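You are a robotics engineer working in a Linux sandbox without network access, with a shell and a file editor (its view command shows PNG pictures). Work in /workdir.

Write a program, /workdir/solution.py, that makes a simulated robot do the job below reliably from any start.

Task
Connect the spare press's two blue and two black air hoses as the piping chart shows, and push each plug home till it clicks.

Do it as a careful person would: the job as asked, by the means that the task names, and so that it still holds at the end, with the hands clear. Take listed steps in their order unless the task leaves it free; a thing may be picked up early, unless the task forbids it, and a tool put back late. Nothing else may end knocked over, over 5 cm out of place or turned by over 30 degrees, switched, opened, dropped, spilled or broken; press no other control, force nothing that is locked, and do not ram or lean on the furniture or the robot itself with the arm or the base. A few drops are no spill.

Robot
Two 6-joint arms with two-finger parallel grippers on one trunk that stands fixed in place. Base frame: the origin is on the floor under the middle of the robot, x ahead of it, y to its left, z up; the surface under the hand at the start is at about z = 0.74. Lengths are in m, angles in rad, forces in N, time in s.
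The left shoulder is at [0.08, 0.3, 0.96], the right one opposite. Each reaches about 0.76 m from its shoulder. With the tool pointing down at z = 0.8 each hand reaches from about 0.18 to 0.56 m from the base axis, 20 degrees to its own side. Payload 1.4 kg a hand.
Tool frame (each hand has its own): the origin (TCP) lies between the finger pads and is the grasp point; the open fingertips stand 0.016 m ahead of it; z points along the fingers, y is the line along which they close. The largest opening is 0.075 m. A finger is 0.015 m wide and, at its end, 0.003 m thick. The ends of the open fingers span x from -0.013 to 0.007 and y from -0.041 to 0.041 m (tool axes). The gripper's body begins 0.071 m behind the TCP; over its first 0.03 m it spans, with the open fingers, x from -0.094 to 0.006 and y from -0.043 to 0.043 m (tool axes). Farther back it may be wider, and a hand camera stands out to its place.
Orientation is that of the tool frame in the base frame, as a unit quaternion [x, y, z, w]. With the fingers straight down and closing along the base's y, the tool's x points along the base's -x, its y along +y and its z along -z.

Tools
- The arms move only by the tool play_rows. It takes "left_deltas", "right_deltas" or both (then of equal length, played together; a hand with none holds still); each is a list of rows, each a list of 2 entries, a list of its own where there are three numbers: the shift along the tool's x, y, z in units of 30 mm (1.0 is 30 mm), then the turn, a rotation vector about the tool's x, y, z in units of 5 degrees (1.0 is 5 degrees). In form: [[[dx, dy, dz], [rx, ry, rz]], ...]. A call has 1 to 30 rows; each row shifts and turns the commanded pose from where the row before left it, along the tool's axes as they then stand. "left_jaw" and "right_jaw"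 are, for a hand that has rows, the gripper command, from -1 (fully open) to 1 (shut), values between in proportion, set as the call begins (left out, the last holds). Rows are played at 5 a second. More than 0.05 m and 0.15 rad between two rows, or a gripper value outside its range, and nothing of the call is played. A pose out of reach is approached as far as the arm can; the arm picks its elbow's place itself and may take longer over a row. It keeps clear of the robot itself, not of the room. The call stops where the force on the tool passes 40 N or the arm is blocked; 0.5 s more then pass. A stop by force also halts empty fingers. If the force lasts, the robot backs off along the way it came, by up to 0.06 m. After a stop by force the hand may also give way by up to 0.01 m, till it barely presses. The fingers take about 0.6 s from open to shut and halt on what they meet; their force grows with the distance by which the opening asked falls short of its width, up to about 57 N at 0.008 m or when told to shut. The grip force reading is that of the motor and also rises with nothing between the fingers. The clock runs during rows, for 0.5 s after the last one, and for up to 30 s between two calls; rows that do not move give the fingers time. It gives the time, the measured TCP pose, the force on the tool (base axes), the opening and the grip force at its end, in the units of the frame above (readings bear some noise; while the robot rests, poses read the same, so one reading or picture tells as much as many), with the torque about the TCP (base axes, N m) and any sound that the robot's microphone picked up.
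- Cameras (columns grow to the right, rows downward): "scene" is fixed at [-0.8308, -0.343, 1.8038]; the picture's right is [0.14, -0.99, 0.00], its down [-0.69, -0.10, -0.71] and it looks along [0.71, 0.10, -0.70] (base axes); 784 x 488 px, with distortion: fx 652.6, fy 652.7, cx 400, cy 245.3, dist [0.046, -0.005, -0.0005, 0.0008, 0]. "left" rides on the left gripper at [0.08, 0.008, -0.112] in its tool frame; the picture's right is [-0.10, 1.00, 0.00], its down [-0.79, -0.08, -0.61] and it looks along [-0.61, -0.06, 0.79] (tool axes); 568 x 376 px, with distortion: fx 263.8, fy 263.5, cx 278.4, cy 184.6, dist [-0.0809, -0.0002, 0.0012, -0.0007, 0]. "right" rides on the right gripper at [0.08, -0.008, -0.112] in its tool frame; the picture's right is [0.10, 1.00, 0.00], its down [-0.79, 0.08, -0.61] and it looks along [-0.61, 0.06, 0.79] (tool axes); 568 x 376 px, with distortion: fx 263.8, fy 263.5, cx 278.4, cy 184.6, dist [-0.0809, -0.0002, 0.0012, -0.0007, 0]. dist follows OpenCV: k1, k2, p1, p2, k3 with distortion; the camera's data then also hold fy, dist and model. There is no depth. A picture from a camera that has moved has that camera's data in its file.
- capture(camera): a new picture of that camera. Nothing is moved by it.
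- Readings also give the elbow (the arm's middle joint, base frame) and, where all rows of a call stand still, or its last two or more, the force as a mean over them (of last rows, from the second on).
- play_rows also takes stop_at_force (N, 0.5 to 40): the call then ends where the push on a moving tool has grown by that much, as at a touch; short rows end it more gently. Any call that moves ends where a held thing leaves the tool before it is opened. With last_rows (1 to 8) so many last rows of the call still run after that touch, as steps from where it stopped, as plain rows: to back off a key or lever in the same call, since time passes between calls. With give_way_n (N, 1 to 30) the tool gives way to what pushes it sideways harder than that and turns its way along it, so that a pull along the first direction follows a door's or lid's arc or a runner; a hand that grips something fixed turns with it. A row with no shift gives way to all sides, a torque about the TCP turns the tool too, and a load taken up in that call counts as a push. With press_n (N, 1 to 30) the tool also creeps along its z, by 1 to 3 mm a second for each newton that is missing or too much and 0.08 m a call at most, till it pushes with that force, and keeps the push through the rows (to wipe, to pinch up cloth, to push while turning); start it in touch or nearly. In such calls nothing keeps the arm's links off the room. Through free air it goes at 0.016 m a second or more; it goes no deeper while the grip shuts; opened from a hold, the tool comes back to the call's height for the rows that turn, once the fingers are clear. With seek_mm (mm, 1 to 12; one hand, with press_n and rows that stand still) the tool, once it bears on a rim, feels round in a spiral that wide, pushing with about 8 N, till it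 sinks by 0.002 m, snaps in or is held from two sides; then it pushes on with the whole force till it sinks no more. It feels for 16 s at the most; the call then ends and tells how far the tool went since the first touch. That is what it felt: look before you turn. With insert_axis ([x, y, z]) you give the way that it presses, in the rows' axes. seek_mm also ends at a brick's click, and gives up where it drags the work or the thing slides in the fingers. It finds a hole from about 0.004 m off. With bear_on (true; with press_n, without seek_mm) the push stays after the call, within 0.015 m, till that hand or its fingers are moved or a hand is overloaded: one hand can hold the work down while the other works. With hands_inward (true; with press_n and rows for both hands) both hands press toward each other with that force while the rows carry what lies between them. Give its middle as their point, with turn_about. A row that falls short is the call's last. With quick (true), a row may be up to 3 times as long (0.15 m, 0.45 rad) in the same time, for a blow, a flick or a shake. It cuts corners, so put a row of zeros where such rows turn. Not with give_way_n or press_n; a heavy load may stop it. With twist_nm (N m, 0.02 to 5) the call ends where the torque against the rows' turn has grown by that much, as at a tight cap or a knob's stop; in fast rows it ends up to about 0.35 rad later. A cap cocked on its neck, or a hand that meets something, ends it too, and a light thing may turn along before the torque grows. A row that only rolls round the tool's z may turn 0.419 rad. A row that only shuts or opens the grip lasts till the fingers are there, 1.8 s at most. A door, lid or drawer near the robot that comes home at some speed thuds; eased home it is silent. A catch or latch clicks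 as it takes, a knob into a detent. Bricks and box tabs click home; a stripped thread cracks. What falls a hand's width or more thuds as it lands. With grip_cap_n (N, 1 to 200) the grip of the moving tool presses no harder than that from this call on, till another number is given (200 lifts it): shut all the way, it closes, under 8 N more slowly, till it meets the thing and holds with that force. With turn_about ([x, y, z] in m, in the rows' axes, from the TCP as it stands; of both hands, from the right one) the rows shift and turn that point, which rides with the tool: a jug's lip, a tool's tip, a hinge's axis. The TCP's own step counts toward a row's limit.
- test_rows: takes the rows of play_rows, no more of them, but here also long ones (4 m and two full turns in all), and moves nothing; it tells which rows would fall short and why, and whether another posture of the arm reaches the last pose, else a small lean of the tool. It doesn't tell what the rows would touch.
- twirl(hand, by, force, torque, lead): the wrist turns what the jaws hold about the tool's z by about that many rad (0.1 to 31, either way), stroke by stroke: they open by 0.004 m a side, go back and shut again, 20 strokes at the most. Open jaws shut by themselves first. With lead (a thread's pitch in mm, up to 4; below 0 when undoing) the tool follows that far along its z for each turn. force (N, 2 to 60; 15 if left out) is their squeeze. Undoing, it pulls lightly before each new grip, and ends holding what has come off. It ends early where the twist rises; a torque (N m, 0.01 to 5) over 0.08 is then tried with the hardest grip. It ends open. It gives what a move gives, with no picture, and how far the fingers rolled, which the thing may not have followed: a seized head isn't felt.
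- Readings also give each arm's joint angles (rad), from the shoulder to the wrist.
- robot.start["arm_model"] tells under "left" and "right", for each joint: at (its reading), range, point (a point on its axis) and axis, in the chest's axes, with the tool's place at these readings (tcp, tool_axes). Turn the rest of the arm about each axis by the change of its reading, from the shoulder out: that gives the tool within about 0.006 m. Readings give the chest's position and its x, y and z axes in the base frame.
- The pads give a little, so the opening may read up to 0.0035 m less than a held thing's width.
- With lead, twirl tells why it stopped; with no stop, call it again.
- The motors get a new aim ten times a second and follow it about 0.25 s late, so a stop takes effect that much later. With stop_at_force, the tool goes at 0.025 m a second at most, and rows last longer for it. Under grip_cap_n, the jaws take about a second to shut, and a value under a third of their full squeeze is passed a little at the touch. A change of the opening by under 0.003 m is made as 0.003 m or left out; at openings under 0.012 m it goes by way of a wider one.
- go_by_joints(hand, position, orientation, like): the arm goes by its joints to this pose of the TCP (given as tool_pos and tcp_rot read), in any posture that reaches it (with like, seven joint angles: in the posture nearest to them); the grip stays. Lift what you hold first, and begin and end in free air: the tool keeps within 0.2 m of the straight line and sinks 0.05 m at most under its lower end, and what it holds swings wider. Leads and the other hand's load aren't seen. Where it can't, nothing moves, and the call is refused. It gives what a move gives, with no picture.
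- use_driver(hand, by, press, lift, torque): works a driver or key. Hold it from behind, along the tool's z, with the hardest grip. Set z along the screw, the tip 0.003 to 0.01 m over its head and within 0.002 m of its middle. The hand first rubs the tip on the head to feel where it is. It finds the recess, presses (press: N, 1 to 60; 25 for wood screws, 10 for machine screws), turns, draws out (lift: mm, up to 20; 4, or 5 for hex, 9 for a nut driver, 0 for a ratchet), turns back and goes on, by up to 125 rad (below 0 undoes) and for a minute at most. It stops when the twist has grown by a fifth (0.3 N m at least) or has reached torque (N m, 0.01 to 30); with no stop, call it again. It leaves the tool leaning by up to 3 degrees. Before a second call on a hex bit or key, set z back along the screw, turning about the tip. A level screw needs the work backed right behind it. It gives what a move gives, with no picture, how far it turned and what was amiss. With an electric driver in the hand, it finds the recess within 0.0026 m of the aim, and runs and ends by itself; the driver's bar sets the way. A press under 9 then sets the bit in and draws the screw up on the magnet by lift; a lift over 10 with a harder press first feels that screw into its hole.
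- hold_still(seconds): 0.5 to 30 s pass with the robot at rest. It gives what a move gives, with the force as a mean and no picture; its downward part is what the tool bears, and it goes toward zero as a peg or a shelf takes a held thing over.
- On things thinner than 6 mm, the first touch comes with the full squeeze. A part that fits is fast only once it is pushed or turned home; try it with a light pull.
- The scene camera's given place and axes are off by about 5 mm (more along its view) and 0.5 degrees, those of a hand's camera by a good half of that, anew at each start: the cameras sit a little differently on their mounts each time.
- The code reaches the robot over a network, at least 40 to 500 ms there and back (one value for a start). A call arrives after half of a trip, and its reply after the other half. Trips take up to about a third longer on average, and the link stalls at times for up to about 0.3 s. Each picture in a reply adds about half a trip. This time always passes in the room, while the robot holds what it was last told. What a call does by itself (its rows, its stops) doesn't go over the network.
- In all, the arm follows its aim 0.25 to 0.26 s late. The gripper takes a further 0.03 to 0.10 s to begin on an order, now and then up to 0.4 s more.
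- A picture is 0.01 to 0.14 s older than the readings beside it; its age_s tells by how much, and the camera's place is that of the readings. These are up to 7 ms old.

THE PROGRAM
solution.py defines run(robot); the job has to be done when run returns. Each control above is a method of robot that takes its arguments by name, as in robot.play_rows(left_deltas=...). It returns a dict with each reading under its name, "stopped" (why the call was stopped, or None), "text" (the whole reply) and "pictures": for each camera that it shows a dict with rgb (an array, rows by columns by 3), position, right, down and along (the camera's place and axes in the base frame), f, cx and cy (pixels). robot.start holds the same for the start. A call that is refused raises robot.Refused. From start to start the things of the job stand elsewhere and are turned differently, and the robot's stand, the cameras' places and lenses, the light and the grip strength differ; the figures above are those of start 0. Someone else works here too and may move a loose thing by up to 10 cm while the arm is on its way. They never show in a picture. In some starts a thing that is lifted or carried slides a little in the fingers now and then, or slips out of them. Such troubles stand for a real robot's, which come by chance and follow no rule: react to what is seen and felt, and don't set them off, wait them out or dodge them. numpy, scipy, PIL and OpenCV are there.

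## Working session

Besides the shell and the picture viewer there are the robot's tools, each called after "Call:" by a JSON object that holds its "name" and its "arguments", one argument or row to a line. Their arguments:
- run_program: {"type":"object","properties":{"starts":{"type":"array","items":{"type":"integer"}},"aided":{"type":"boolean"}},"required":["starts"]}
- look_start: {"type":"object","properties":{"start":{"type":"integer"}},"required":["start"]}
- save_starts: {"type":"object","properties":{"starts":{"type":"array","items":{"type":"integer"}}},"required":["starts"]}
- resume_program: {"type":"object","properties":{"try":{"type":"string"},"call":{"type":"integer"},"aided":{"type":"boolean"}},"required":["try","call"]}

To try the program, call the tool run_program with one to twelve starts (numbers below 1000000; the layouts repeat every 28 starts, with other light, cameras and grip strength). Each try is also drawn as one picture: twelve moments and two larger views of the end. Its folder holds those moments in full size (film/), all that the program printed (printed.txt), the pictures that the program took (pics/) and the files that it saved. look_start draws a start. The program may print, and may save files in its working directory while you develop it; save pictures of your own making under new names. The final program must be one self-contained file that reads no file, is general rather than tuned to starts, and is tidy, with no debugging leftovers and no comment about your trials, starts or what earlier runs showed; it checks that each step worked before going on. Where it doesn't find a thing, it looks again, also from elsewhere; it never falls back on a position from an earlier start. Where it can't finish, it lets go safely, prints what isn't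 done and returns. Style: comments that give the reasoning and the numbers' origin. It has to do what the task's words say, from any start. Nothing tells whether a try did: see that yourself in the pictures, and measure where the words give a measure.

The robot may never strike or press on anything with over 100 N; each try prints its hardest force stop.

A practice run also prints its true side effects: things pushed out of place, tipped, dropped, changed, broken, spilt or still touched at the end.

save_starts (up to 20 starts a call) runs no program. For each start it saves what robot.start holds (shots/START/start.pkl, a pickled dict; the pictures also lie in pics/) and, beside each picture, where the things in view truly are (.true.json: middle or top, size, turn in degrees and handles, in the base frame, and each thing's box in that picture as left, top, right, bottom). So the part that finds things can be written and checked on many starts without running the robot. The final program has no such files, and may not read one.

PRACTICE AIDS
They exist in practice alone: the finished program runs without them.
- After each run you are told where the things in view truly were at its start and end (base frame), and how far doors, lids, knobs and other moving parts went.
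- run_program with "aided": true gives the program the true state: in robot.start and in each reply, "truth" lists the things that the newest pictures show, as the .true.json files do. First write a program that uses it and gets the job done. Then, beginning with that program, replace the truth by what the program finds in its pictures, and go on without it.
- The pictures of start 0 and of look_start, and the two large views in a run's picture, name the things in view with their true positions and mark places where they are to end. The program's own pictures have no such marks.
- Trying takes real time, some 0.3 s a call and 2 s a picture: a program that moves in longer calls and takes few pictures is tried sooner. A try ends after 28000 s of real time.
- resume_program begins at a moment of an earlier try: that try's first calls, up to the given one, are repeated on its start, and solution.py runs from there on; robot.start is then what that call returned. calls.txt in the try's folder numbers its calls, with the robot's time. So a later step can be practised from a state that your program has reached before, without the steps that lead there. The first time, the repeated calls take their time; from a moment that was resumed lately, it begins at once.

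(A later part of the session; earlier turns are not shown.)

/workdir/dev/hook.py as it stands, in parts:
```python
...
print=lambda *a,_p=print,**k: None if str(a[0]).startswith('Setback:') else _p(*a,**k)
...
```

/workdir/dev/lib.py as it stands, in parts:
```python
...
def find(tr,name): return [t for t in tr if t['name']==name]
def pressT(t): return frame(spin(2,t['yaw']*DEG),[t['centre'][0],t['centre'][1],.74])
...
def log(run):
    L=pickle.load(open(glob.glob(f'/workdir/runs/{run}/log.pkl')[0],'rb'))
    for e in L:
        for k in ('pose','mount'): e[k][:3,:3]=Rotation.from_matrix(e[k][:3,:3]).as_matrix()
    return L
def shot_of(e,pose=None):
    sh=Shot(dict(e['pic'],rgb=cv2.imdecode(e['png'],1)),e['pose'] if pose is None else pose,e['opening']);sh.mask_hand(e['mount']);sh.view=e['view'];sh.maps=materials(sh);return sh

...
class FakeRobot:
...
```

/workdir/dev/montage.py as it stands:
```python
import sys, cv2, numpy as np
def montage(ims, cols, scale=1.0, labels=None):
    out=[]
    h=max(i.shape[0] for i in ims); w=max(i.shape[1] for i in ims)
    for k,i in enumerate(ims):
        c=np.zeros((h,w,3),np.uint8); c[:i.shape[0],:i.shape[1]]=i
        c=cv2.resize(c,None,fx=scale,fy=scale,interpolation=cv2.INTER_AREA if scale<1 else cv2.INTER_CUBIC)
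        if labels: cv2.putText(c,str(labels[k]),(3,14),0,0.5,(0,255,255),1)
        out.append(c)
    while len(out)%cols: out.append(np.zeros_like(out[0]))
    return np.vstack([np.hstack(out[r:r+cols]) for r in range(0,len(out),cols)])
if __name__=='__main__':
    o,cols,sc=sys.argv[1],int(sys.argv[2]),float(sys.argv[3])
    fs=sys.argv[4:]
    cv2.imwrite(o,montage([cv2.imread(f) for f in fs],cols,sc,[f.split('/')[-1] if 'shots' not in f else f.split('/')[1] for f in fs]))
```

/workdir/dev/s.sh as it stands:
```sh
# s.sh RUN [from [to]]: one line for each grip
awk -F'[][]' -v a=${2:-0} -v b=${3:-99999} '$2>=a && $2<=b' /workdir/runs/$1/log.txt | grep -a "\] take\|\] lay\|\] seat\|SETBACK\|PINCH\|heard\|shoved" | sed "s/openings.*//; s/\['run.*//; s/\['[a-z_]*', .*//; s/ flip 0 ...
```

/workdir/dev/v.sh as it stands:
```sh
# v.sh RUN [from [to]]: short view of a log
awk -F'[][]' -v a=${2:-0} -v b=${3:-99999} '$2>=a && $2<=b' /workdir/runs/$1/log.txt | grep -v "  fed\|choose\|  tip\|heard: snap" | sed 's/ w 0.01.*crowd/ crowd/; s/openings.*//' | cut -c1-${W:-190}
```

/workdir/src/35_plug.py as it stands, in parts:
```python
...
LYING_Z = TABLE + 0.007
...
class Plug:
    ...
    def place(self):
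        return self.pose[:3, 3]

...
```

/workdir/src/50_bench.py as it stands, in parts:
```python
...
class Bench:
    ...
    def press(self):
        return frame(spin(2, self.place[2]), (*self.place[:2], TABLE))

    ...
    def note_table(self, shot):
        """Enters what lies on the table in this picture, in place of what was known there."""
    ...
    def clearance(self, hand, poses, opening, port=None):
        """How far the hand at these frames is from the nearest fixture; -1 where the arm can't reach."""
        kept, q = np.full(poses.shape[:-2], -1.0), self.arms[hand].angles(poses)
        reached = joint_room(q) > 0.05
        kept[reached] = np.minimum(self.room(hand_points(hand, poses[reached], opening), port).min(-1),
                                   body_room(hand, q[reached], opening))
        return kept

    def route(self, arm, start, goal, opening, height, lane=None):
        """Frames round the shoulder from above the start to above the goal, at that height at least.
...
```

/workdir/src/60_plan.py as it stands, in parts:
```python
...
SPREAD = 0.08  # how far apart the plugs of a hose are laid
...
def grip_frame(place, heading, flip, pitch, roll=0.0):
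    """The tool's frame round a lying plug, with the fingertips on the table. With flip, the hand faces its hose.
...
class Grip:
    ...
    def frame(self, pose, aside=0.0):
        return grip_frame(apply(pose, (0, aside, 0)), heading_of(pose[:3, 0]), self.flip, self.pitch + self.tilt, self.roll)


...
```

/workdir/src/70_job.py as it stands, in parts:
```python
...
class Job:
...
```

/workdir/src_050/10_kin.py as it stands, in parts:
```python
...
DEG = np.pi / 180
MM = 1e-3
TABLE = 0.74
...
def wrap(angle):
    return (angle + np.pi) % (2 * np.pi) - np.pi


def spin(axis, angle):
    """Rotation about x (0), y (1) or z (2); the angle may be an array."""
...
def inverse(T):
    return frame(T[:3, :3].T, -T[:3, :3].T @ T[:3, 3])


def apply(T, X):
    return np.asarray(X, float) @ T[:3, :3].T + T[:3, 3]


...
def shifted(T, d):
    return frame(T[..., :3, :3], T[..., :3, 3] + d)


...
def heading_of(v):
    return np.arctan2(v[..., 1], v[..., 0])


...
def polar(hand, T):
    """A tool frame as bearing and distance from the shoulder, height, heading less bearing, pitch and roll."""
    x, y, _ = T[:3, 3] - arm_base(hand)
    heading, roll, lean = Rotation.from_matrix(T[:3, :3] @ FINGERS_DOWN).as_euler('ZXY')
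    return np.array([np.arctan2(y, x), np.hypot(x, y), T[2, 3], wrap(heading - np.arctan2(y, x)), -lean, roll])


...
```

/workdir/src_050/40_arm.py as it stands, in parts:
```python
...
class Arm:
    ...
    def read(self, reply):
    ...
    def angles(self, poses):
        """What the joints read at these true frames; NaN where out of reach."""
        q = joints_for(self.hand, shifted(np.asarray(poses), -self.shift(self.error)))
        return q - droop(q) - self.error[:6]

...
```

```bash
cd /workdir && cat src/10_kin.py src/35_plug.py; cat dev/lib.py
```

```text
import cv2
import numpy as np
from scipy import ndimage
from scipy.sparse import csr_matrix
from scipy.sparse.csgraph import dijkstra
from scipy.spatial.transform import Rotation

DEG = np.pi / 180
MM = 1e-3
TABLE = 0.74
UP = np.array([0.0, 0.0, 1.0])
PLATFORM = np.array([(-0.08, -0.43, 0.8), (0.16, 0.43, 0.855)])  # the robot's own, seen in the pictures


# ---------------------------------------------------------------- frames

def unit(v):
    v = np.asarray(v, float)
    return v / np.maximum(np.linalg.norm(v, axis=-1, keepdims=True), 1e-12)


def wrap(angle):
    return (angle + np.pi) % (2 * np.pi) - np.pi


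def spin(axis, angle):
    """Rotation about x (0), y (1) or z (2); the angle may be an array."""
    c, s = np.cos(angle), np.sin(angle)
    i, j = (axis + 1) % 3, (axis + 2) % 3
    R = np.zeros(np.shape(angle) + (3, 3))
    R[..., axis, axis] = 1
    R[..., i, i], R[..., i, j], R[..., j, i], R[..., j, j] = c, -s, s, c
    return R


def frame(R, p):
    p = np.asarray(p, float)
    T = np.zeros(np.broadcast_shapes(np.shape(R)[:-2], p.shape[:-1]) + (4, 4))
    T[..., :3, :3], T[..., :3, 3], T[..., 3, 3] = R, p, 1
    return T


def inverse(T):
    return frame(T[:3, :3].T, -T[:3, :3].T @ T[:3, 3])


def apply(T, X):
    return np.asarray(X, float) @ T[:3, :3].T + T[:3, 3]


def twist(x):
    """The frame for six numbers: a rotation vector and a shift."""
    R = Rotation.from_rotvec(np.array(x[..., :3]).reshape(-1, 3)).as_matrix()
    return frame(R.reshape(x.shape[:-1] + (3, 3)), x[..., 3:])


def untwist(T):
    return np.r_[Rotation.from_matrix(T[:3, :3]).as_rotvec(), T[:3, 3]]


def shifted(T, d):
    return frame(T[..., :3, :3], T[..., :3, 3] + d)


def between(A, B, share):
    return A @ twist(share * untwist(inverse(A) @ B))


def heading_of(v):
    return np.arctan2(v[..., 1], v[..., 0])


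def level(heading):
    return np.stack([np.cos(heading), np.sin(heading), np.zeros_like(heading)], -1)


FINGERS_DOWN = np.diag([-1.0, 1.0, -1.0])


def attitude(heading, pitch, roll=0.0):
    """Tool axes: the camera looks along the heading, and pitch leans the fingertips that way."""
    return spin(2, heading) @ spin(0, roll) @ spin(1, -np.asarray(pitch)) @ FINGERS_DOWN


# ---------------------------------------------------------------- the arms' geometry
# Link lengths and joint ranges are those of robot.start["arm_model"]. Its third joint never
# moves, and the signs are changed so that both arms share one set of formulas.

SIDE = {'left': 1, 'right': -1}
SHOULDER, UPPER_ARM, FOREARM, WRIST_DROP = 0.02, 0.264, (0.245, 0.06), 0.074
WRIST_TO_TCP = np.array([0.044, 0.0, 0.1663])
JOINT_LOW = np.array([-2.58, -1.536, 0.55, -1.536, -1.536, -2.06])  # elbow: short of stretched
JOINT_HIGH = np.array([2.58, 2.06, 3.054, 1.536, 1.536, 2.06])


def arm_base(hand):
    return np.array([0.06, 0.3 * SIDE[hand], 0.96])


def chain(hand, q):
    """The tool's frame, and each joint's axis and a point on it; q may be an array of postures."""
    q = np.moveaxis(q, -1, 0)
    R, p = spin(2, q[0]), arm_base(hand)
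    axes, points = [R[..., 2]], [p]
    for angle, link in ((q[1], (SHOULDER, 0, 0)), (q[2] - np.pi / 2, (0, 0, UPPER_ARM)),
                        (q[3] - np.pi / 2, (FOREARM[0], 0, FOREARM[1]))):
        p = p + R @ link
        R = R @ spin(1, angle)
        axes.append(R[..., 1])
        points.append(p)
    p = p - R[..., 2] * WRIST_DROP
    for axis, angle in ((0, q[4]), (2, q[5])):
        R = R @ spin(axis, angle)
        axes.append(R[..., axis])
        points.append(p)
    R = R @ FINGERS_DOWN
    return frame(R, p + R @ WRIST_TO_TCP), axes, points


def tool_frame(hand, q):
    return chain(hand, q)[0]


def jacobian(hand, q, point=(0, 0, 0)):
    """How a point of the tool moves with each joint (3 x 6)."""
    T, axes, points = chain(hand, q)
    return np.cross(axes, apply(T, point) - points).T


def joints_for(hand, T):
    """Elbow-up joint angles for one tool frame or an array of them; NaN where out of reach."""
    R = T[..., :3, :3]
    wrist = T[..., :3, 3] - R @ WRIST_TO_TCP - arm_base(hand)
    swing = heading_of(wrist)
    M = spin(2, -swing) @ R @ FINGERS_DOWN
    lean = np.arctan2(M[..., 0, 2], M[..., 2, 2])
    out = np.hypot(wrist[..., 0], wrist[..., 1]) - SHOULDER + WRIST_DROP * np.sin(lean)
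    up = wrist[..., 2] + WRIST_DROP * np.cos(lean)
    fore = np.hypot(*FOREARM)
    cosine = (out ** 2 + up ** 2 - UPPER_ARM ** 2 - fore ** 2) / (2 * UPPER_ARM * fore)
    bend = np.arccos(np.where(np.abs(cosine) <= 1, cosine, np.nan))
    shoulder = np.arctan2(out, up) - np.arctan2(fore * np.sin(bend), UPPER_ARM + fore * np.cos(bend))
    elbow = bend + np.arctan2(FOREARM[1], FOREARM[0])
    return np.stack([swing, shoulder, elbow, lean - shoulder - elbow + np.pi,
                     -np.arcsin(M[..., 1, 2].clip(-1, 1)), np.arctan2(M[..., 1, 0], M[..., 1, 1])], -1)


def joint_room(q):
    """How far the tightest joint is from its end; negative where out of reach."""
    return np.nan_to_num(np.minimum(q - JOINT_LOW, JOINT_HIGH - q), nan=-1.0).min(-1)


def polar(hand, T):
    """A tool frame as bearing and distance from the shoulder, height, heading less bearing, pitch and roll."""
    x, y, _ = T[:3, 3] - arm_base(hand)
    heading, roll, lean = Rotation.from_matrix(T[:3, :3] @ FINGERS_DOWN).as_euler('ZXY')
    return np.array([np.arctan2(y, x), np.hypot(x, y), T[2, 3], wrap(heading - np.arctan2(y, x)), -lean, roll])


def from_polar(hand, x):
    bearing, distance, height, heading, pitch, roll = np.moveaxis(x, -1, 0)
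    place = arm_base(hand) * [1, 1, 0] + distance[..., None] * level(bearing) + height[..., None] * UP
    return frame(attitude(bearing + heading, pitch, roll), place)


# ---------------------------------------------------------------- plugs and hoses
# A plug's frame: x runs to its nose, z up, and the origin is the middle of its 40 mm.

TIP, COLLAR_END, PLUG_R, NOSE_R, HOSE_R = 0.02, -0.0077, 5.85 * MM, 2.2 * MM, 2.9 * MM  # from close pictures
CONE = (-0.022, 3.3 * MM), (-0.0165, PLUG_R)  # between the hose and the collar: place and radius of its ends
RIM = 0.012, 5 * MM  # the barrel's end, behind the nose
LYING_Z = TABLE + 0.007
HOSE_LENGTH, LEG = 0.38, 0.2  # between its plugs, and from a plug's middle to its bend
WAIST = 0.17  # so far behind a plug's middle, just short of the bend, the hose is still straight
COLOURS = ('blue', 'black')
# How far off a guess at a plug's frame may be: in roll, tilt and heading, then along, across and in height.
LYING = np.array([1e-4, 5 * DEG, 8 * DEG, 5 * MM, 5 * MM, 0.5 * MM])
PINCHED = np.array([1e-4, 5 * DEG, 2 * DEG, 3 * MM, 1 * MM, 0.5 * MM])
UNSURE = np.array([1e-4, 8 * DEG, 1 * DEG, 5 * MM, 0.5 * MM, 5 * MM])


def materials(shot):
    """For each pixel, how much it looks like the table, blue, black or bare metal.

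    Colours are taken relative to the grey gripper and in logarithms, which holds in shadows too. The
    table has green about 0.46 over red (less in its sheen), and a blue hose has blue 0.3 over green.
    """
    logs = np.log(blur(shot.rgb, 0.6) + 4)
    logs -= np.median(logs[cv2.erode((~shot.free).astype(np.uint8), np.ones((15, 15))) > 0], axis=0)
    r, g, b = logs.transpose(2, 0, 1)
    plain = cv2.erode(((g - r > 0.2) & (g - b > 0.03) & shot.free).astype(np.float32), np.ones((3, 3)))

    def on_table(a, usual):
        return (blur(a * plain, 8) + 1e-3 * usual) / (blur(plain, 8) + 1e-3)

    grey, bluish = 1 - rescale((g - r) / on_table(g - r, 0.46), 0.4, 0.8), rescale(b - g, -0.04, 0.16)
    light = g - on_table(g, 0.85)
    table, blue = (1 - grey) * (1 - bluish), (1 - grey) * bluish
    black = (1 - rescale(light, -0.6, -0.2)) * np.maximum(grey, 0.5) * (1 - blue)
    # Another hose may lie beside a plug, but not far from open table.
    clear = np.maximum(table, 0.6 * np.maximum(blue, black) * rescale(blur(table, 8), 0.35, 0.55))
    return {'table': table, 'blue': blue, 'black': black, 'clear': clear,
            'metal': grey * rescale(light, -0.55, -0.1),
            'blue edge': 0.5 * np.exp(light) * (np.exp(b - g) - np.exp(r - g)), 'black edge': -0.6 * np.minimum(np.exp(light), 1.1), 'metal edge': r - g}


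def patch(xs, ys):
    return np.array([(x, y, 0) for x in xs for y in ys]) * MM


# Where a plug's parts show in a cut through its axis (mm), and how much each counts.
PARTS = [('metal', patch((-2, 1.5, 5, 8), (-3.5, 0, 3.5)), 2.0),
         ('metal', patch((13, 16), (0,)), 0.5),
         ('colour', patch((-16, -13, -10), (-3.5, 0, 3.5)), 2.0),
         ('colour', patch((-21, -25, -29, -33), (0,)), 1.0),
         ('clear', patch((26, 31), (-2, 2)), 0.5)]
PARTS += [('clear', np.vstack([patch((-14, -7, 0, 7), (10 * s,)), patch((-25, -31, 17, 21), (7.5 * s,))]), 1.2) for s in (-1, 1)]


def plug_score(shot, colour, frames):
    """How much a plug at each frame is like the picture, from 0 to 1; a missing part spoils it."""
    total, poses = 0, np.linalg.inv(frames) @ shot.pose
    # Seen at a slant, the skin of the thick parts shows beyond the cut.
    skin = unit(poses[:, None, :3, 3] * [0, 1, 1]) * 4 * MM
    for part, points, weight in PARTS:
        uv = shot.project(points + skin * (len(points) > 8), poses)
        values = np.where(shot.shows(uv), sample(shot.maps[colour if part == 'colour' else part], uv), 0.5)
        total = total + weight * np.log(0.05 + 0.95 * values.mean(1))
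    return np.exp(total / sum(weight for _, _, weight in PARTS))


def spot_plugs(shot, places, ground, least=0.76):
    """The plugs that lie at any of the places (a grid), given what material shows at each."""
    metal = blur(ground['metal'], 1.2)
    likely = (metal > 0.35) & (blur(ground['table'], 5) > 0.35) & (metal >= cv2.dilate(metal, np.ones((3, 3))) - 0.1)
    found = []
    for colour in COLOURS:
        here = places[likely & (cv2.dilate(blur(ground[colour], 1.2), np.ones((13, 13))) > 0.4)]
        if not len(here):
            continue
        headings = np.arange(0, 360, 15)[:, None] * DEG
        frames = frame(spin(2, headings), here - 3 * MM * level(headings)).reshape(-1, 4, 4)
        scores = plug_score(shot, colour, frames)
        while scores.max() > least - 0.1:
            best = frames[scores.argmax()]
            scores[(np.linalg.norm(frames[:, :3, 3] - best[:3, 3], axis=1) < 0.01) & (frames[:, :3, 0] @ best[:3, 0] > 0.3)] = 0
            for step in (2, 1, 1, 0.5):
                moves = np.array([(0, 0, 4 * DEG * a, x * MM, y * MM, 0) for a in (0, -1, 1) for x in (0, -1, 1) for y in (0, -1, 1)])
                tried = best @ twist(moves * step)
                fits = plug_score(shot, colour, tried)
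                best = tried[fits.argmax()]
            found.append((colour, best, fits.max()))
    kept = []
    for colour, place, score in sorted(found, key=lambda plug: -plug[2]):
        spine = patch((-14, -6, 2, 10), (0,))
        if score < least or any(np.linalg.norm(apply(place, spine)[:, None] - apply(other.pose, spine), axis=2).min() < 0.009
                                for other in kept):
            continue
        # A hose that passes something bright may score fairly, but has not a plug's outline.
        if score > 0.9 or fit_plug(shot, colour, shot.pose, place, LYING)[1] > 0.52:
            kept.append(Plug(shot, colour, place, score))
    return kept


def plug_edges(eye, colour):
    """The outline of a plug as seen from the eye, and the line between its collar and its metal."""
    edges, top = Edges(), unit(eye * [0, 1, 1])
    side, x = np.cross(top, (1, 0, 0)), np.array([1.0, 0, 0])
    ahead = unit(np.cross(side, eye - TIP * x))
    ahead *= np.sign(ahead[0])
    nose = ahead @ ((TIP - NOSE_R - RIM[0]) * x - RIM[1] * top) + NOSE_R  # so much of it shows beyond the barrel

    def arc(centre, radius, middle, angles, outward, kind):
        for angle in angles:
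            out = np.cos(angle) * middle + np.sin(angle) * side
            point, along = centre * x + radius * out, np.cross(out, np.cross(middle, side)) * MM
            edges.line(point - along, point + along, out if outward is None else outward, f'{kind} edge', 1)

    for s in (side, -side):
        for back, front, radius, kind, count in ((-0.028, -0.024, HOSE_R, colour, 2), (CONE[1][0], COLLAR_END, PLUG_R, colour, 5),
                                                 (-0.005, 0.01, PLUG_R, 'metal', 5), (TIP - 0.004, TIP, NOSE_R, 'metal', 3 * (nose > NOSE_R))):
            edges.line(back * x + radius * s, front * x + radius * s, s, f'{kind} edge', count)
        (back, thin), (front, thick) = CONE
        turn = np.clip((thick - thin) / (front - back) * (eye[0] - front) / (eye @ top), -0.8, 0.8)
        out = turn * top + np.sqrt(1 - turn ** 2) * s
        edges.line(back * x + thin * out, front * x + thick * out, s, f'{colour} edge', 4)
    arc(COLLAR_END, PLUG_R, top, np.linspace(-0.8, 0.8, 7), x, colour)
    arc(*RIM, top, (-0.95, -0.7, 0.7, 0.95), x, 'metal')
    if nose > 0:
        arc(TIP - NOSE_R, NOSE_R, ahead, (-0.5, -0.17, 0.17, 0.5), None, 'metal')
    else:
        arc(*RIM, top, (-0.4, -0.13, 0.13, 0.4), x, 'metal')
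    return edges.done()


def landmarks(shot, colour, pose):
    """How far beyond their expected places the collar's end and either flank of the cone show (pixels)."""
    edges = plug_edges(pose[:3, 3], colour)
    found, normal, _ = find_edges(shot, pose, edges, slice(None), shot.maps, 7)
    beyond = ((found - shot.project(edges.point, pose)) * normal).sum(1)
    x, y, _ = edges.point.T
    cone = (CONE[0][0] < x) & (x < CONE[1][0])
    return np.array([np.median(beyond[np.isclose(x, COLLAR_END)]), beyond[cone & (y > 0)].mean(), beyond[cone & (y < 0)].mean()])


def fit_plug(shot, colour, camera, guess, spread, reaches=(4, 3, 2, 1.5)):
    """The plug's frame from its outline, and the share of the outline that was found."""
    pose = expected = inverse(guess) @ camera
    for reach in reaches:
        edges = plug_edges(pose[:3, 3], colour)
        pose, _, use, hit = fit_edges(shot, pose, edges, lambda pose: shot.shows(shot.project(edges.point, pose)),
                                      shot.maps, (reach,), expected, np.diag(np.square(spread)), inverse(expected))
    return camera @ inverse(pose), hit.sum() / max(use.sum(), 20)


class Plug:
    """A loose plug as last seen, with the best places for the fingers beside it."""

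    back, side, slack = 0.0, 0, HOSE_LENGTH

    def __init__(self, shot, colour, pose, score):
        self.shot, self.colour, self.pose, self.score = shot, colour, pose, score
        offsets, self.faces, self.crowding = np.arange(8, 21), [], 0
        for s in (1, -1):
            uv = shot.project(apply(pose, patch(range(-18, 7, 3), s * offsets) - 3 * MM * UP))
            taken = np.where(shot.shows(uv), 1 - sample(shot.maps['table'], uv), 0.1).reshape(-1, len(offsets))
            taken = np.sort(taken, axis=0)[-4:].mean(0)
            # A fingertip needs 3 mm and some play; what lies between it and the plug would be pinched along.
            costs = [taken[i:i + 6].mean() + 0.5 * taken[1:i + 1].max(initial=0) + 0.015 * (6 - i) for i in range(7)]
            self.faces.append(s * (offsets[np.argmin(costs)] + 1) * MM)
            self.crowding += min(costs)

    @property
    def place(self):
        return self.pose[:3, 3]

    @property
    def bend(self):
        """About where the middle of its hose lies."""
        return apply(self.pose, (-LEG, 0, 0))


class Stretch:
    """A piece of hose that is taken in place of its plug, which lies that far back along the path."""

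    faces, score = (0.013, -0.013), 1

    def __init__(self, colour, pose, path=None, far=0.0, crowding=0.0):
        self.colour, self.pose, self.place, self.path, self.crowding = colour, pose, pose[:3, 3], path, crowding
        self.back = min(far + TIP, WAIST)  # behind the plug
        self.slack = HOSE_LENGTH - far  # to its other plug
        # At the waist: whether the other leg lies to its left (1) or to its right (-1).
        self.side = np.sign(apply(inverse(pose), path[28])[1]) if self.back > 0.7 * WAIST else 0
# loads all parts of the program into one namespace for offline work
import glob,pickle,sys,json,time
sys.path.insert(0,'/workdir/dev')
for _f in sorted(glob.glob('/workdir/src/*.py')): exec(compile(open(_f).read(),_f,'exec'))
from montage import montage
np.set_printoptions(precision=4,suppress=True,linewidth=200)
def start(s): return pickle.load(open(f'/workdir/shots/{s}/start.pkl','rb'))
def truth(s):
    out=[]
    for c in ('scene','left','right'):
        for t in json.load(open(f'/workdir/shots/{s}/pics/000_{c}.true.json'))['things']:
            if not any(t['name']==o['name'] and t['centre']==o['centre'] for o in out): out.append(t)
    return out
def find(tr,name): return [t for t in tr if t['name']==name]
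def pressT(t): return frame(spin(2,t['yaw']*DEG),[t['centre'][0],t['centre'][1],.74])
def plugdir(t): y=(t['yaw']-90)*DEG;s=np.sin(t['tilt']*DEG);return np.array([np.cos(y)*s,np.sin(y)*s,-np.cos(t["tilt"]*DEG)])
def readT(r,h): return frame(Rotation.from_quat(r[h+'_tcp_rot']).as_matrix(),r[h+'_tool_pos'])
def camT(p): return frame(np.array([p['right'],p['down'],p['along']]).T,p['position'])
def dots(im,uv,s,col=(0,0,255),r=10):
    for u in (np.asarray(uv).reshape(-1,2)+.5)*s-.5:
        if np.isfinite(u).all() and np.abs(u).max()<1e4: cv2.circle(im,tuple((u*8).round().astype(int)),r,col,-1,cv2.LINE_AA,3)
    return im
def big(rgb,s,g=.8): return cv2.resize((255*(rgb[:,:,::-1]/255.)**g).astype(np.uint8),None,fx=s,fy=s,interpolation=cv2.INTER_CUBIC)
def log(run):
    L=pickle.load(open(glob.glob(f'/workdir/runs/{run}/log.pkl')[0],'rb'))
    for e in L:
        for k in ('pose','mount'): e[k][:3,:3]=Rotation.from_matrix(e[k][:3,:3]).as_matrix()
    return L
def shot_of(e,pose=None):
    sh=Shot(dict(e['pic'],rgb=cv2.imdecode(e['png'],1)),e['pose'] if pose is None else pose,e['opening']);sh.mask_hand(e['mount']);sh.view=e['view'];sh.maps=materials(sh);return sh

def draw_ground(b,tr=None,sc=1,crop=True):
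    g=b.ground;im=np.dstack([g['blue']*255+g['seen']*40,g['table']*110+g['seen']*40+g['blue']*120,g['black']*200+g['seen']*40]).clip(0,255).astype(np.uint8)
    def poly(X,c): cv2.polylines(im,[np.c_[cells_of(X)][:,::-1].astype(np.int32)],True,c,1)
    for lo,hi in PRESS_BOXES[:1]: poly(apply(b.press,[(lo[0],lo[1],0),(hi[0],lo[1],0),(hi[0],hi[1],0),(lo[0],hi[1],0)]),(255,255,255))
    lo,hi=PLATFORM;poly(np.array([(lo[0],lo[1],0),(hi[0],lo[1],0),(hi[0],hi[1],0),(lo[0],hi[1],0)]),(0,255,255))
    for p in b.loose: poly(apply(p.pose,patch((-20,),(-6,6)).tolist()+[(.025,0,0)]),(255,255,255))
    if not crop: return im
    return cv2.resize(im[::-1,::-1][50:-80,60:-60],None,fx=sc,fy=sc,interpolation=cv2.INTER_AREA)
class FakeRobot:
    def __init__(s,n): s.start=start(n)
```

```bash
cd /workdir && cat dev/mkstate.py dev/x10.py dev/maps.py dev/last.py; grep -a "out of reach" runs/058_start{56,57,59,61,63}/log.txt | cut -c1-170
```

```text
# mkstate.py RUN:n ... -> dev/state.py with the program's state at those looks
import sys;sys.path.insert(0,'/workdir/dev')
from lib import *
out={}
for a in sys.argv[1:]:
    run,n=a.split(':');L=log(run);e=[x for x in L if x['n']<=int(n)][-1];s=int(run.split('start')[1])
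    first={h:[x for x in L if x['hand']==h][0] for h in SIDE}
    last={h:[x for x in L if x['hand']==h and x['n']<=int(n)][-1] for h in SIDE}
    out[a]=dict(hand=e['hand'],q=e['q'].tolist(),place=e['place'].tolist(),chart=[x for x in L if x['place'] is not None][5]['place'].tolist(),plugged=sorted(e['plugged']),held=None if e['held'] is None else e['held'].tolist(),
      arms={h:dict(first=first[h]['q'].tolist(),mount=last[h]['mount'].tolist(),error=last[h]['error'].tolist()) for h in SIDE})
open('/workdir/dev/state.py','w').write('STATES='+repr(out)+'''
def restore(robot):
    st=dict(robot.start);pics={}
    for h in SIDE: r=robot.capture(camera=h);st.update(r);pics[h]=r['pictures'][h]
    st['pictures']=pics;robot.start=st;j=Job(robot);b=j.bench
    key=min(STATES,key=lambda k:np.abs(b.arms[STATES[k]['hand']].q-STATES[k]['q']).max());S=STATES[key];print(key)
    for h,a in b.arms.items():
        for k,v in S['arms'][h].items(): setattr(a,k,np.array(v))
        a.look()
    b.place=np.array(S['chart']);b.chart=b.home=b.press;b.place=np.array(S['place']);b.plugged=set(S['plugged']);b.spread*=0.02;j.calibrated=True
    arm=b.arms[S['hand']];H=None
    if S['held'] is not None:
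        arm.held=np.array(S['held']);H=Handling.__new__(Handling);H.bench,H.arm,H.bias=b,arm,np.eye(4)
    return j,H
''')
def run(robot):
    robot=Tap(robot);j,H=restore(robot);b=j.bench
    b.plugged=set(PORT_U);j.look_at_press(b.arms['right']);print(untwist(inverse(b.chart)@b.press))
    globals().update(MOST_SHIFT=0.037);j.draw_back();j.finish();save();print(open('log.txt').read())
# maps.py RUN:n,n,... ...: ground maps as they stood after those calls
exec(open('dev/lib.py').read())
ims=[];names=[]
for arg in sys.argv[1:]:
  run,ns=arg.split(':');L=log(run);b=Bench(FakeRobot(0))
  idx=[max(i for i,e in enumerate(L) if e['n']<=n) for n in eval('['+ns+']')]
  for i,e in enumerate(L[:max(idx)+1]):
    if e['place'] is None or e.get('held') is not None: continue
    b.place=e['place'];b.plugged=e['plugged']
    if any(0<=k-i<16 for k in idx): b.note_table(shot_of(e))
    if i in idx:
        im=draw_ground(b,crop=False)
        for p in b.loose:
            path,bend=b.trace(p);c=(255,0,255) if bend>0 else (0,255,255)
            for x in np.c_[cells_of(path[24::3])]: cv2.circle(im,(int(x[1]),int(x[0])),1,c,-1)
            x=cells_of(apply(p.pose,(.035,0,0)));cv2.circle(im,(int(x[1]),int(x[0])),2,c,-1)
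        u,v=np.meshgrid(np.arange(-.66,.66,.0025),np.arange(.24,-.42,-.0025))
        ims.append(im[cells_of(apply(b.press,np.dstack([u,v,0*u])))]);names.append('%s [%d]'%(run,e['n']))
cv2.imwrite('/tmp/a.png',montage(ims,2,1.1,names))
# last.py [c] RUN:n,n,a-b ...: montage of the pictures logged at those calls
exec(open('dev/lib.py').read())
args=sys.argv[1:];crop=args[0]=='c';args=args[crop:];ims=[];names=[]
for arg in args:
  run,ns=arg.split(':');L=log(run);idx=[]
  for t in ns.split(','):
    if '-' in t: a,b=map(int,t.split('-'));idx+=[i for i,e in enumerate(L) if a<=e['n']<=b]
    else: idx.append(max(i for i,e in enumerate(L) if e['n']<=int(t)))
  for i in idx:
    e=L[i];sh=Shot(dict(e['pic'],rgb=cv2.imdecode(e['png'],1)),e['pose'],e['opening']);s=2 if crop else 1;im=big(sh.rgb,s)
    if e.get('held') is not None:
        P=inverse(e['held'])@e['mount'];dots(im,sh.project(plug_edges(P[:3,3],'blue').point,P),s,r=6)
    ims.append(im[160:460,420:700] if crop else im);names.append('%s [%d]'%(run[-7:],e['n']))
cv2.imwrite('/tmp/a.png',montage(ims,4 if crop else 3,1 if crop else .72,names))
runs/058_start56/log.txt:[370] SETBACK a pose is out of reach ['seat', 'approach', 'follow', 'joints'] openings [0.0122, 0.0204]
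runs/058_start57/log.txt:[577] SETBACK a pose is out of reach ['lay', 'travel', 'follow', 'joints'] openings [0.005, 0.0196]
runs/058_start59/log.txt:[116] SETBACK a pose is out of reach ['lay', 'travel', 'follow', 'joints'] openings [0.0751, 0.0051]
runs/058_start61/log.txt:[112] SETBACK a pose is out of reach ['lay', 'travel', 'follow', 'joints'] openings [0.0198, 0.005]
runs/058_start63/log.txt:[546] SETBACK a pose is out of reach ['lay', 'travel', 'follow', 'joints'] openings [0.0201, 0.005]
runs/058_start63/log.txt:[602] SETBACK a pose is out of reach ['lay', 'travel', 'follow', 'joints'] openings [0.0201, 0.0053]
runs/058_start63/log.txt:[652] SETBACK a pose is out of reach ['lay', 'travel', 'follow', 'joints'] openings [0.0201, 0.005]
runs/058_start63/log.txt:[702] SETBACK a pose is out of reach ['lay', 'travel', 'follow', 'joints'] openings [0.0201, 0.0046]
runs/058_start63/log.txt:[774] SETBACK a pose is out of reach ['lay', 'travel', 'follow', 'joints'] openings [0.0201, 0.005]
runs/058_start63/log.txt:[826] SETBACK a pose is out of reach ['lay', 'travel', 'follow', 'joints'] openings [0.0201, 0.005]
runs/058_start63/log.txt:[891] SETBACK a pose is out of reach ['lay', 'travel', 'follow', 'joints'] openings [0.0201, 0.005]
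```

```bash
cd /workdir && cat >> dev/lib.py <<'EOF'
def bench_at(run,n,ground=16):
    L=log(run);job=Job(FakeRobot(0));b=job.bench;E=[x for x in L if x['n']<=n]
    for h,a in b.arms.items():
        own=[x for x in E if x['hand']==h];a.first=own[0]['q'];a.mount=own[-1]['mount'];a.error=own[-1]['error'];a.q=own[-1]['q'];a.opening=own[-1]['opening'];a.held=own[-1]['held']
    b.place=[x for x in L if x['place'] is not None][5]['place'];b.chart=b.press
    for e in [x for x in E if x['place'] is not None and x['held'] is None][-ground:] if ground else []:
        b.place=e['place'];b.plugged=e['plugged'];b.note_table(shot_of(e))
    b.place=E[-1]['place'];b.plugged=set(E[-1]['plugged']);job.calibrated=True
    for h,a in b.arms.items(): a.shot=shot_of([x for x in E if x['hand']==h][-1])
    return job,b
def at(b,u,v,h,z=LYING_Z): return b.press@frame(spin(2,(h+90)*DEG),(u*MM,v*MM,z-TABLE))
def uvh(b,T): u,v,z=apply(inverse(b.press),T[:3,3])*1e3;return '(%d,%d,%d)'%(u,v,wrap(heading_of(T[:3,0])-b.place[2]-np.pi/2)/DEG)
def pol(h,T): return (polar(h,T)/[DEG,1e-3,1e-3,DEG,DEG,DEG]).round()
EOF
cat > dev/t1.py <<'EOF'
exec(open('dev/lib.py').read())
for run,n,h,s,g in [('058_start57',570,'left',(402,-258,-59),(402,-153,15)),('058_start59',110,'right',(290,-229,-136),(-440,-209,0)),('058_start61',108,'right',(365,-235,-161),(-400,-209,0)),('058_start63',540,'right',(500,-153,7),(-171,-171,45))]:
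    j,b=bench_at(run,n,0);arm=b.arms[h]
    S,G=[grip_frame(T[:3,3].copy(),heading_of(T[:3,0]),0,12*DEG) for T in (at(b,*s),at(b,*g))]
    print(run,pol(h,S),pol(h,G))
    for side in (1,-1):
        slope = np.array([(0.15, side * SPREAD, 0.24), (0.14, side * SPREAD, 0.18), (0.08, side * SPREAD / 3, 0.1), (0.02, 0, 0.03)])
        runs = shifted(G, slope @ spin(2, heading_of(at(b,*g)[:3, 0])).T)
        print(' side',side,pol(h,runs[0]),b.clearance(h,runs,.014))
        for _ in range(5):
            tight = b.clearance(arm.hand, runs, 0.014) < 0.012
            runs[:, :2, 3] += 0.4 * tight.any() * (G[:2, 3] - runs[:, :2, 3])
        print('    ',pol(h,runs[0]),b.clearance(h,runs,.014))
        R=b.route(arm,S,runs[0],.005,1.03,.11);bad=np.isnan(arm.angles(R)).any(1);print('   bad',bad.sum(),len(R),[pol(h,T) for T in R[bad][:2]])
EOF
python3 dev/t1.py
```

```text
058_start57 [-37. 450. 757.  26.  12.   0.] [-25. 482. 757.  89.  12.   0.]
 side 1 [ -4. 433. 997.  68.  12.   0.] [-1.      0.1147  0.1274  0.126 ]
     [-24. 476. 997.  87.  12.   0.] [-1.     -1.      0.147   0.1306]
   bad 0 11 []
 side -1 [-10. 584. 997.  74.  12.   0.] [-1.    -1.    -1.     0.126]
     [-24. 488. 997.  87.  12.   0.] [-1.     -1.      0.1504  0.1306]
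   bad 0 11 []
058_start59 [-103.  263.  757.  -63.   12.    0.] [ 50. 477. 757. -81.  12.   0.]
 side 1 [ 37. 596. 997. -68.  12.   0.] [-1.     -1.     -1.      0.1066]
     [ 49. 485. 997. -79.  12.   0.] [-1.     -1.      0.0978  0.0907]
   bad 0 47 []
 side -1 [ 29. 452. 997. -60.  12.   0.] [-1.      0.1541  0.1446  0.1066]
     [ 49. 473. 997. -79.  12.   0.] [-1.     -1.      0.0957  0.0907]
   bad 0 47 []
058_start61 [-107.  314.  757.  -84.   12.    0.] [ 51. 461. 757. -81.  12.   0.]
 side 1 [ 37. 580. 997. -67.  12.   0.] [-1.     -1.     -1.      0.0959]
     [ 49. 469. 997. -79.  12.   0.] [-1.     -1.      0.0911  0.0799]
   bad 0 48 []
 side -1 [ 29. 437. 997. -59.  12.   0.] [-1.      0.1196  0.1345  0.0959]
     [ 49. 457. 997. -79.  12.   0.] [-1.      0.1552  0.089   0.0799]
   bad 0 48 []
058_start63 [-29. 428. 757.  49.  12.   0.] [ 64. 488. 757.  -6.  12.   0.]
 side 1 [ 69. 649. 997. -12.  12.   0.] [-1.     -1.     -1.      0.0414]
     [ 64. 500. 997.  -7.  12.   0.] [-1.     -1.      0.065   0.0313]
   bad 0 30 []
 side -1 [ 55. 635. 997.   2.  12.   0.] [-1.     -1.     -1.      0.0414]
     [ 63. 499. 997.  -5.  12.   0.] [-1.     -1.      0.0618  0.0313]
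   bad 0 29 []
```

```bash
cd /workdir && W=190 sh dev/v.sh 058_start69 780 900; cat runs/058_start69/printed.txt | tail -20; python3 dev/last.py 058_start69:834-870
```

```text
[784]  held [-14.3  -0.    9.4] tilt 2.0 true (4, 0.785) crowd 0.01 gt 0
[784] seat 2
[804]   pushes 4:4.8/0^0.0 11:10.1/0^0.0 15:11.4/1^-0.9 16:11.8/1^-1.6 17:15.6/1^-2.2
[827]   pushes 4:0.7/-4^-0.0 9:2.0/-3^-0.0 9:2.1/-3^-0.0 10:2.4/-4^-0.0 11:2.7/-3^-0.0 12:2.8/-3^-0.0 14:2.8/-3^-0.0 15:2.8/-3^-0.0 16:3.2/-3^-0.0 17:3.3/-3^-0.0 18:4.1/-3^-0.0 19:9.5/-1^-0.
[832] shoved None -0.0227 F 19.2066 moved [-6.4 -3.7 27.4] err [-6.1 16.2] room [13, 13, -3, -3, -13, 3, 13, 13]
[842] SETBACK a plug has come out ['_run_module_as_main', '_run_code', '<module>', 'run', 'work'] 
[859] scan 
[876] scan 
[894] scan 
Not done: black plug in port 3
cpu 96 moves 3 shift [-6. -1. 25.]
```

View /tmp/a.png

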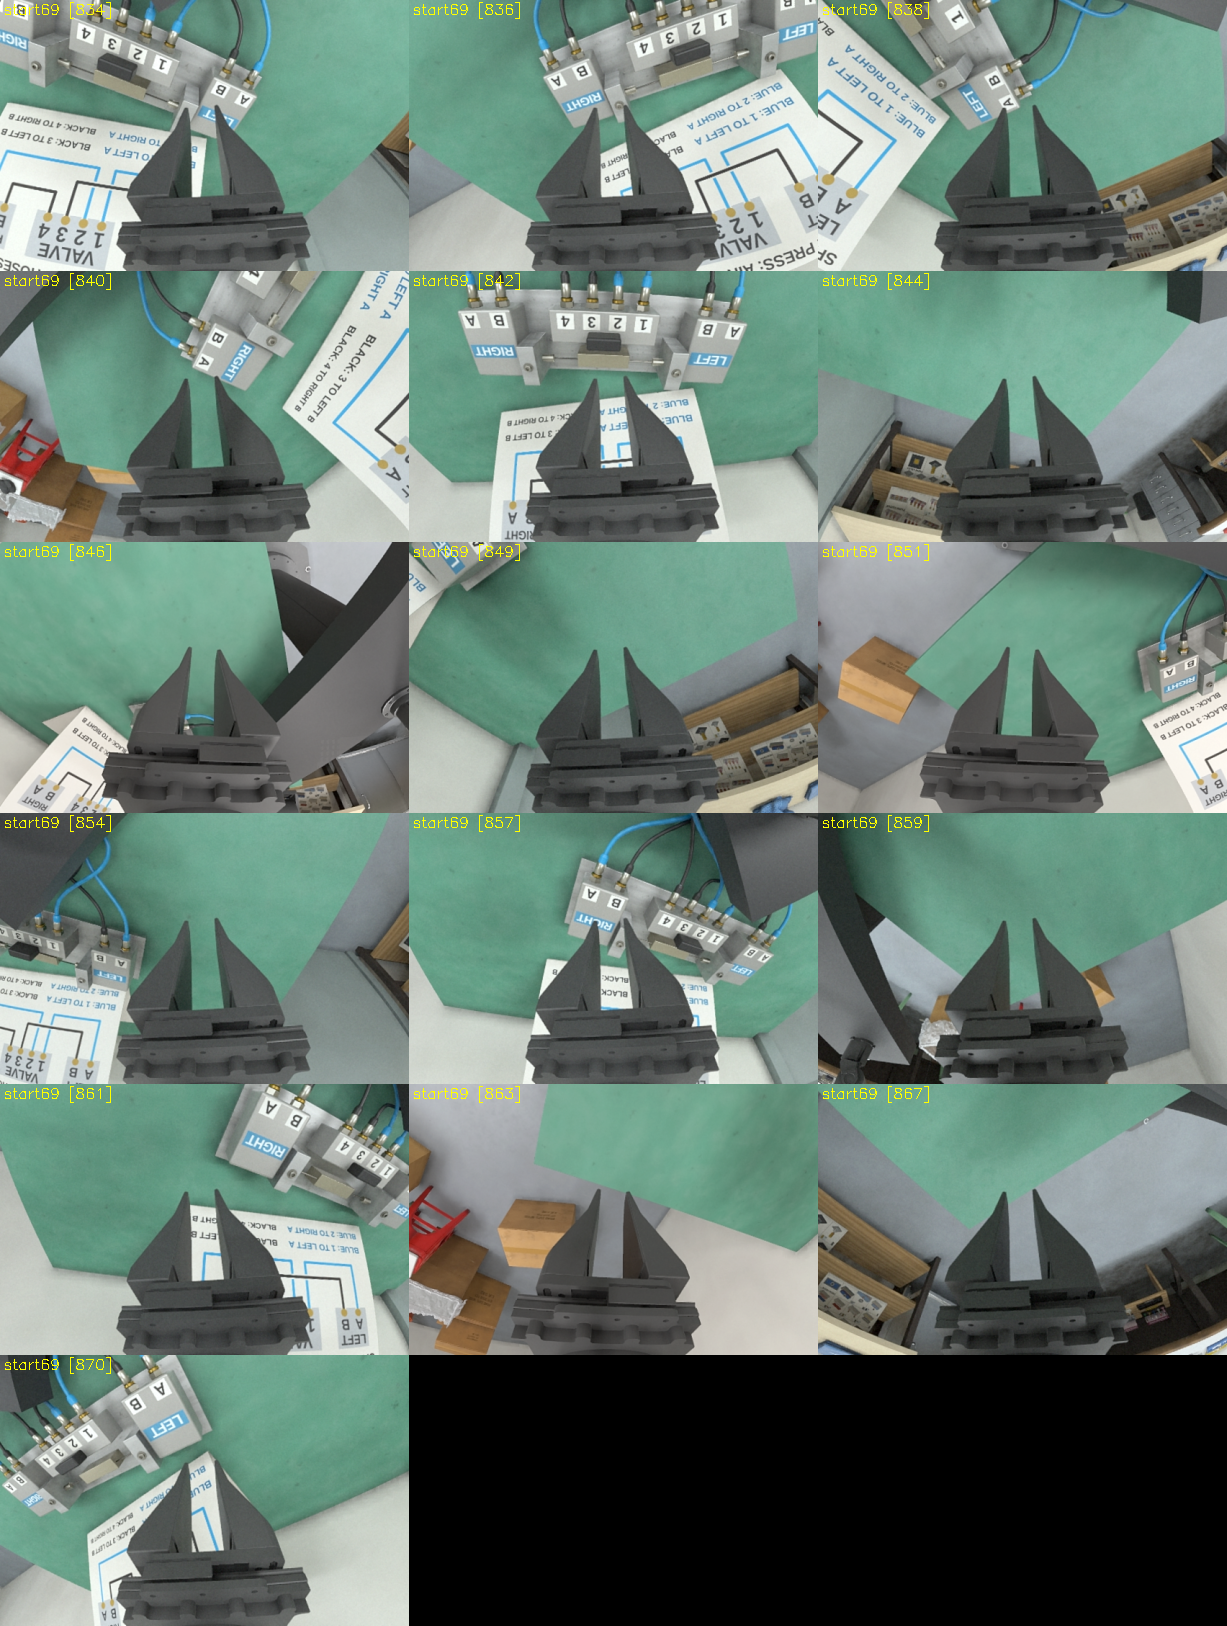

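```bash
cd /workdir && cat > dev/drift.py <<'EOF'
# drift.py RUN...: press estimate less truth over a run
exec(open('dev/lib.py').read())
for run in sys.argv[1:]:
    L=log(run);out=[];first=None
    for e in L:
        T=find(e['truth'] or [],'spare press')
        if T and e['place'] is not None and e['view'] is not None:
            P=pressT(T[0]);first=P if first is None else first
            out.append((e['n'],e['hand'][0],((e['place'][:2]-P[:2,3])*1e3).round(),round(wrap(e['place'][2]-T[0]['yaw']*DEG)/DEG,1),round(1e3*np.linalg.norm((P-first)[:2,3]))))
    print(run,' '.join('%d%s:(%d,%d,%.0f)m%d'%(n,h,*d,y,m) for n,h,d,y,m in out[4::len(out)//9]+out[-1:]))
EOF
python3 dev/drift.py $(cd runs; ls -d 058_*)
```

```text
058_start56 13r:(-1,1,-1)m0 166r:(-1,1,-1)m14 393r:(-1,1,-1)m14 542r:(0,1,-1)m14 619r:(0,2,-1)m15 696r:(0,2,-1)m15 802r:(0,1,-1)m15 940r:(-1,1,0)m16 1069r:(0,1,0)m16 1135r:(0,1,0)m16
058_start57 14l:(0,4,-1)m0 405l:(3,5,-1)m33 520l:(2,6,-1)m34 712l:(1,5,-1)m35 844l:(0,6,-1)m35 987l:(2,4,-1)m36 1188l:(0,4,-0)m37 1386l:(3,7,0)m38 1554l:(3,6,-1)m48 1730l:(4,-3,-1)m48 1730l:(4,-3,-1)m48
058_start58 14r:(-1,1,0)m0 130r:(-1,1,-0)m0 240r:(-2,1,-0)m1 326l:(-2,0,-0)m1 395l:(-2,1,-0)m1 512l:(0,-1,-1)m1 588l:(-2,0,-0)m1 685r:(-1,0,-0)m1 804r:(-1,1,-0)m1 873r:(-2,1,-0)m2 873r:(-2,1,-0)m2
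058_start59 13r:(0,1,-0)m0 144r:(0,0,-0)m35 259r:(0,1,-0)m35 325r:(0,1,0)m43 455r:(-1,2,0)m43 532r:(-2,2,0)m45 690r:(-2,2,0)m45 759r:(-2,2,0)m45 872r:(0,1,0)m45 935r:(0,1,0)m45
058_start61 13r:(-2,0,0)m0 187r:(-1,-1,1)m25 311r:(0,-2,0)m25 402r:(0,-2,1)m25 542r:(0,-2,1)m25 643r:(0,-2,1)m25 758r:(0,-2,0)m26 864r:(0,-1,1)m26 937r:(0,-2,1)m26 978r:(-1,-2,1)m27
058_start62 15l:(0,1,-0)m0 174r:(0,4,-0)m0 400l:(0,4,-0)m0 570l:(-1,5,-0)m0 650l:(-2,5,0)m1 764l:(-2,5,0)m1 916l:(-2,5,0)m1 1039l:(-2,5,0)m1 1164r:(-3,5,0)m1 1252r:(-2,5,0)m1 1262l:(-2,5,0)m1
058_start63 14r:(-2,5,-0)m0 121r:(-3,2,-1)m0 189r:(-4,3,-1)m0 279r:(-4,3,-1)m0 336r:(-4,3,-1)m0 395l:(-4,3,-1)m0 464l:(-4,3,-1)m0 631r:(-4,3,-1)m0 794r:(-4,3,-1)m0 872l:(-4,3,-1)m0
058_start65 14l:(0,1,-0)m0 112l:(1,-7,-1)m41 225l:(2,-5,-0)m41 283l:(3,-5,-0)m41 361l:(1,-5,-0)m42 418l:(1,-6,-0)m43 557l:(1,-7,-0)m43 594l:(0,-7,0)m44 740l:(0,-7,0)m44 819l:(0,-8,-0)m46 819l:(0,-8,-0)m46
058_start69 14l:(-7,10,-0)m0 165l:(-6,13,-0)m36 291l:(-6,15,-0)m36 378l:(-5,15,-0)m36 448l:(-5,15,-0)m36 565l:(-6,12,-0)m38 747l:(-5,13,-0)m45 857l:(-6,13,-0)m22 997l:(-6,13,-0)m22 1082l:(-6,12,-0)m22
058_start74 13r:(2,1,0)m0 195r:(3,1,1)m28 354r:(3,0,0)m29 435r:(4,-1,0)m29 577r:(4,2,0)m19 727r:(0,1,1)m19 812r:(0,0,1)m19 932r:(-1,0,1)m19 1059r:(0,0,1)m19 1176r:(-1,0,1)m19
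```

```bash
cd /workdir && sh dev/s.sh 058_start74 | uniq -f1 | head -16 | cut -c1-150; grep -a "room wanted\|shoved" runs/058_start74/log.txt | cut -c1-200; awk -F'[][]' '$2>=759 && $2<=800' runs/058_start74/log.txt | cut -c1-260
```

```text
[36] take blue (265,-124,-144) right p18 c0.97 | lay (280,39,-90) PULL 0.19
[136] shoved RIGHT A 0.03 F 21.1684
[144] take blue (229,-160,-166) right p0 c0.32 | PINCH 0.164 | lay (-280,-124,0) 
[195] take blue (-277,-136,32) right p12 c0.17 | PINCH 0.17 | lay (-400,-130,0) 
[238] take blue (-386,42,-6) right p24 c0.84 | seat LEFT A | snap
[333] take blue (-361,-145,49) right p12 c1.07 | seat 1 | !! sits badly in the fingers  | lay (-280,-120,45) low
[387] take blue (-270,-124,40) right p12 c0.13 | seat 1 | snap
[449] take blue (266,-86,-156) right flip 1 p12 c0.14 | PINCH 0.17 | lay (405,-214,15) 
[485] take blue (409,-190,11) right p12 c0.32 | PINCH 0.164 | lay (356,-88,-14) 
[523] take blue (300,6,-44) right p12 c0.14 | seat RIGHT A | snap
[589] take blue (348,-35,-27) right p6 c0.19 | seat 2 | snap
[652] take black (-354,-244,-54) right flip 1 p12 c0.13 | PINCH 0.17 | lay (442,-193,14) 
[702] take black (395,-13,24) right p6 c0.35 | seat RIGHT B | snap
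[759] take black (226,-106,-20) right p0 c0.05 | seat 4 | !! the arm fell short  | lay (279,-79,-29) low
[818] take black (265,-87,-24) right p0 c0.01 | seat 4 | !! the arm fell short  | lay (279,-79,-29) low
[97] room wanted (0.024, 0.048)
[136] shoved RIGHT A 0.03 F 21.1684 moved [ 7.9  5.7 30.9] err [ 5.3 -1.6] room [13, 13, 13, 13, 12, 11, 13, 13]
[759] scan a(226,-106,-20)0.1 a(-387,-14,-5)0.5 a(-441,-3,0)0.6
[759] choose 4 (True, 'RIGHT B') of 1 bend 1 back 0.0
[759] take black (226,-106,-20) right flip 0 pitch 0 roll 0 crowd 0.05
[777]  held [-11.2   0.1   9.4] tilt -0.1 true (1, 0.787) w 0.0122 crowd 0.00 gt 0
[777] seat 4
[780]   tip [ 4.3 16.3 54.9] [-0.  3.]   true [ 5.8 15.8 52.2] dir [ 2. -5.] press [ 288. -455.]
[781]   tip [ 5.1 11.7 25.1] [-1.  2.]   true [ 5.8 15.8 52.2] dir [ 2. -5.] press [ 288. -455.]
[782]    > ["right hand out of reach, approached as far as the arm can: row 2 (row 2: the arm would meet the robot's body; short by 0.007 m and 0.017 rad)"]
[784]    > ["right hand out of reach, approached as far as the arm can: row 2 (row 2: the arm would meet the robot's body; short by 0.003 m and 0.0 rad)"]
[784] SETBACK the arm fell short ['bring', 'seat', 'approach', 'follow'] openings [0.0205, 0.0122]
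[786] lay (279,-79,-29) (False,)
```

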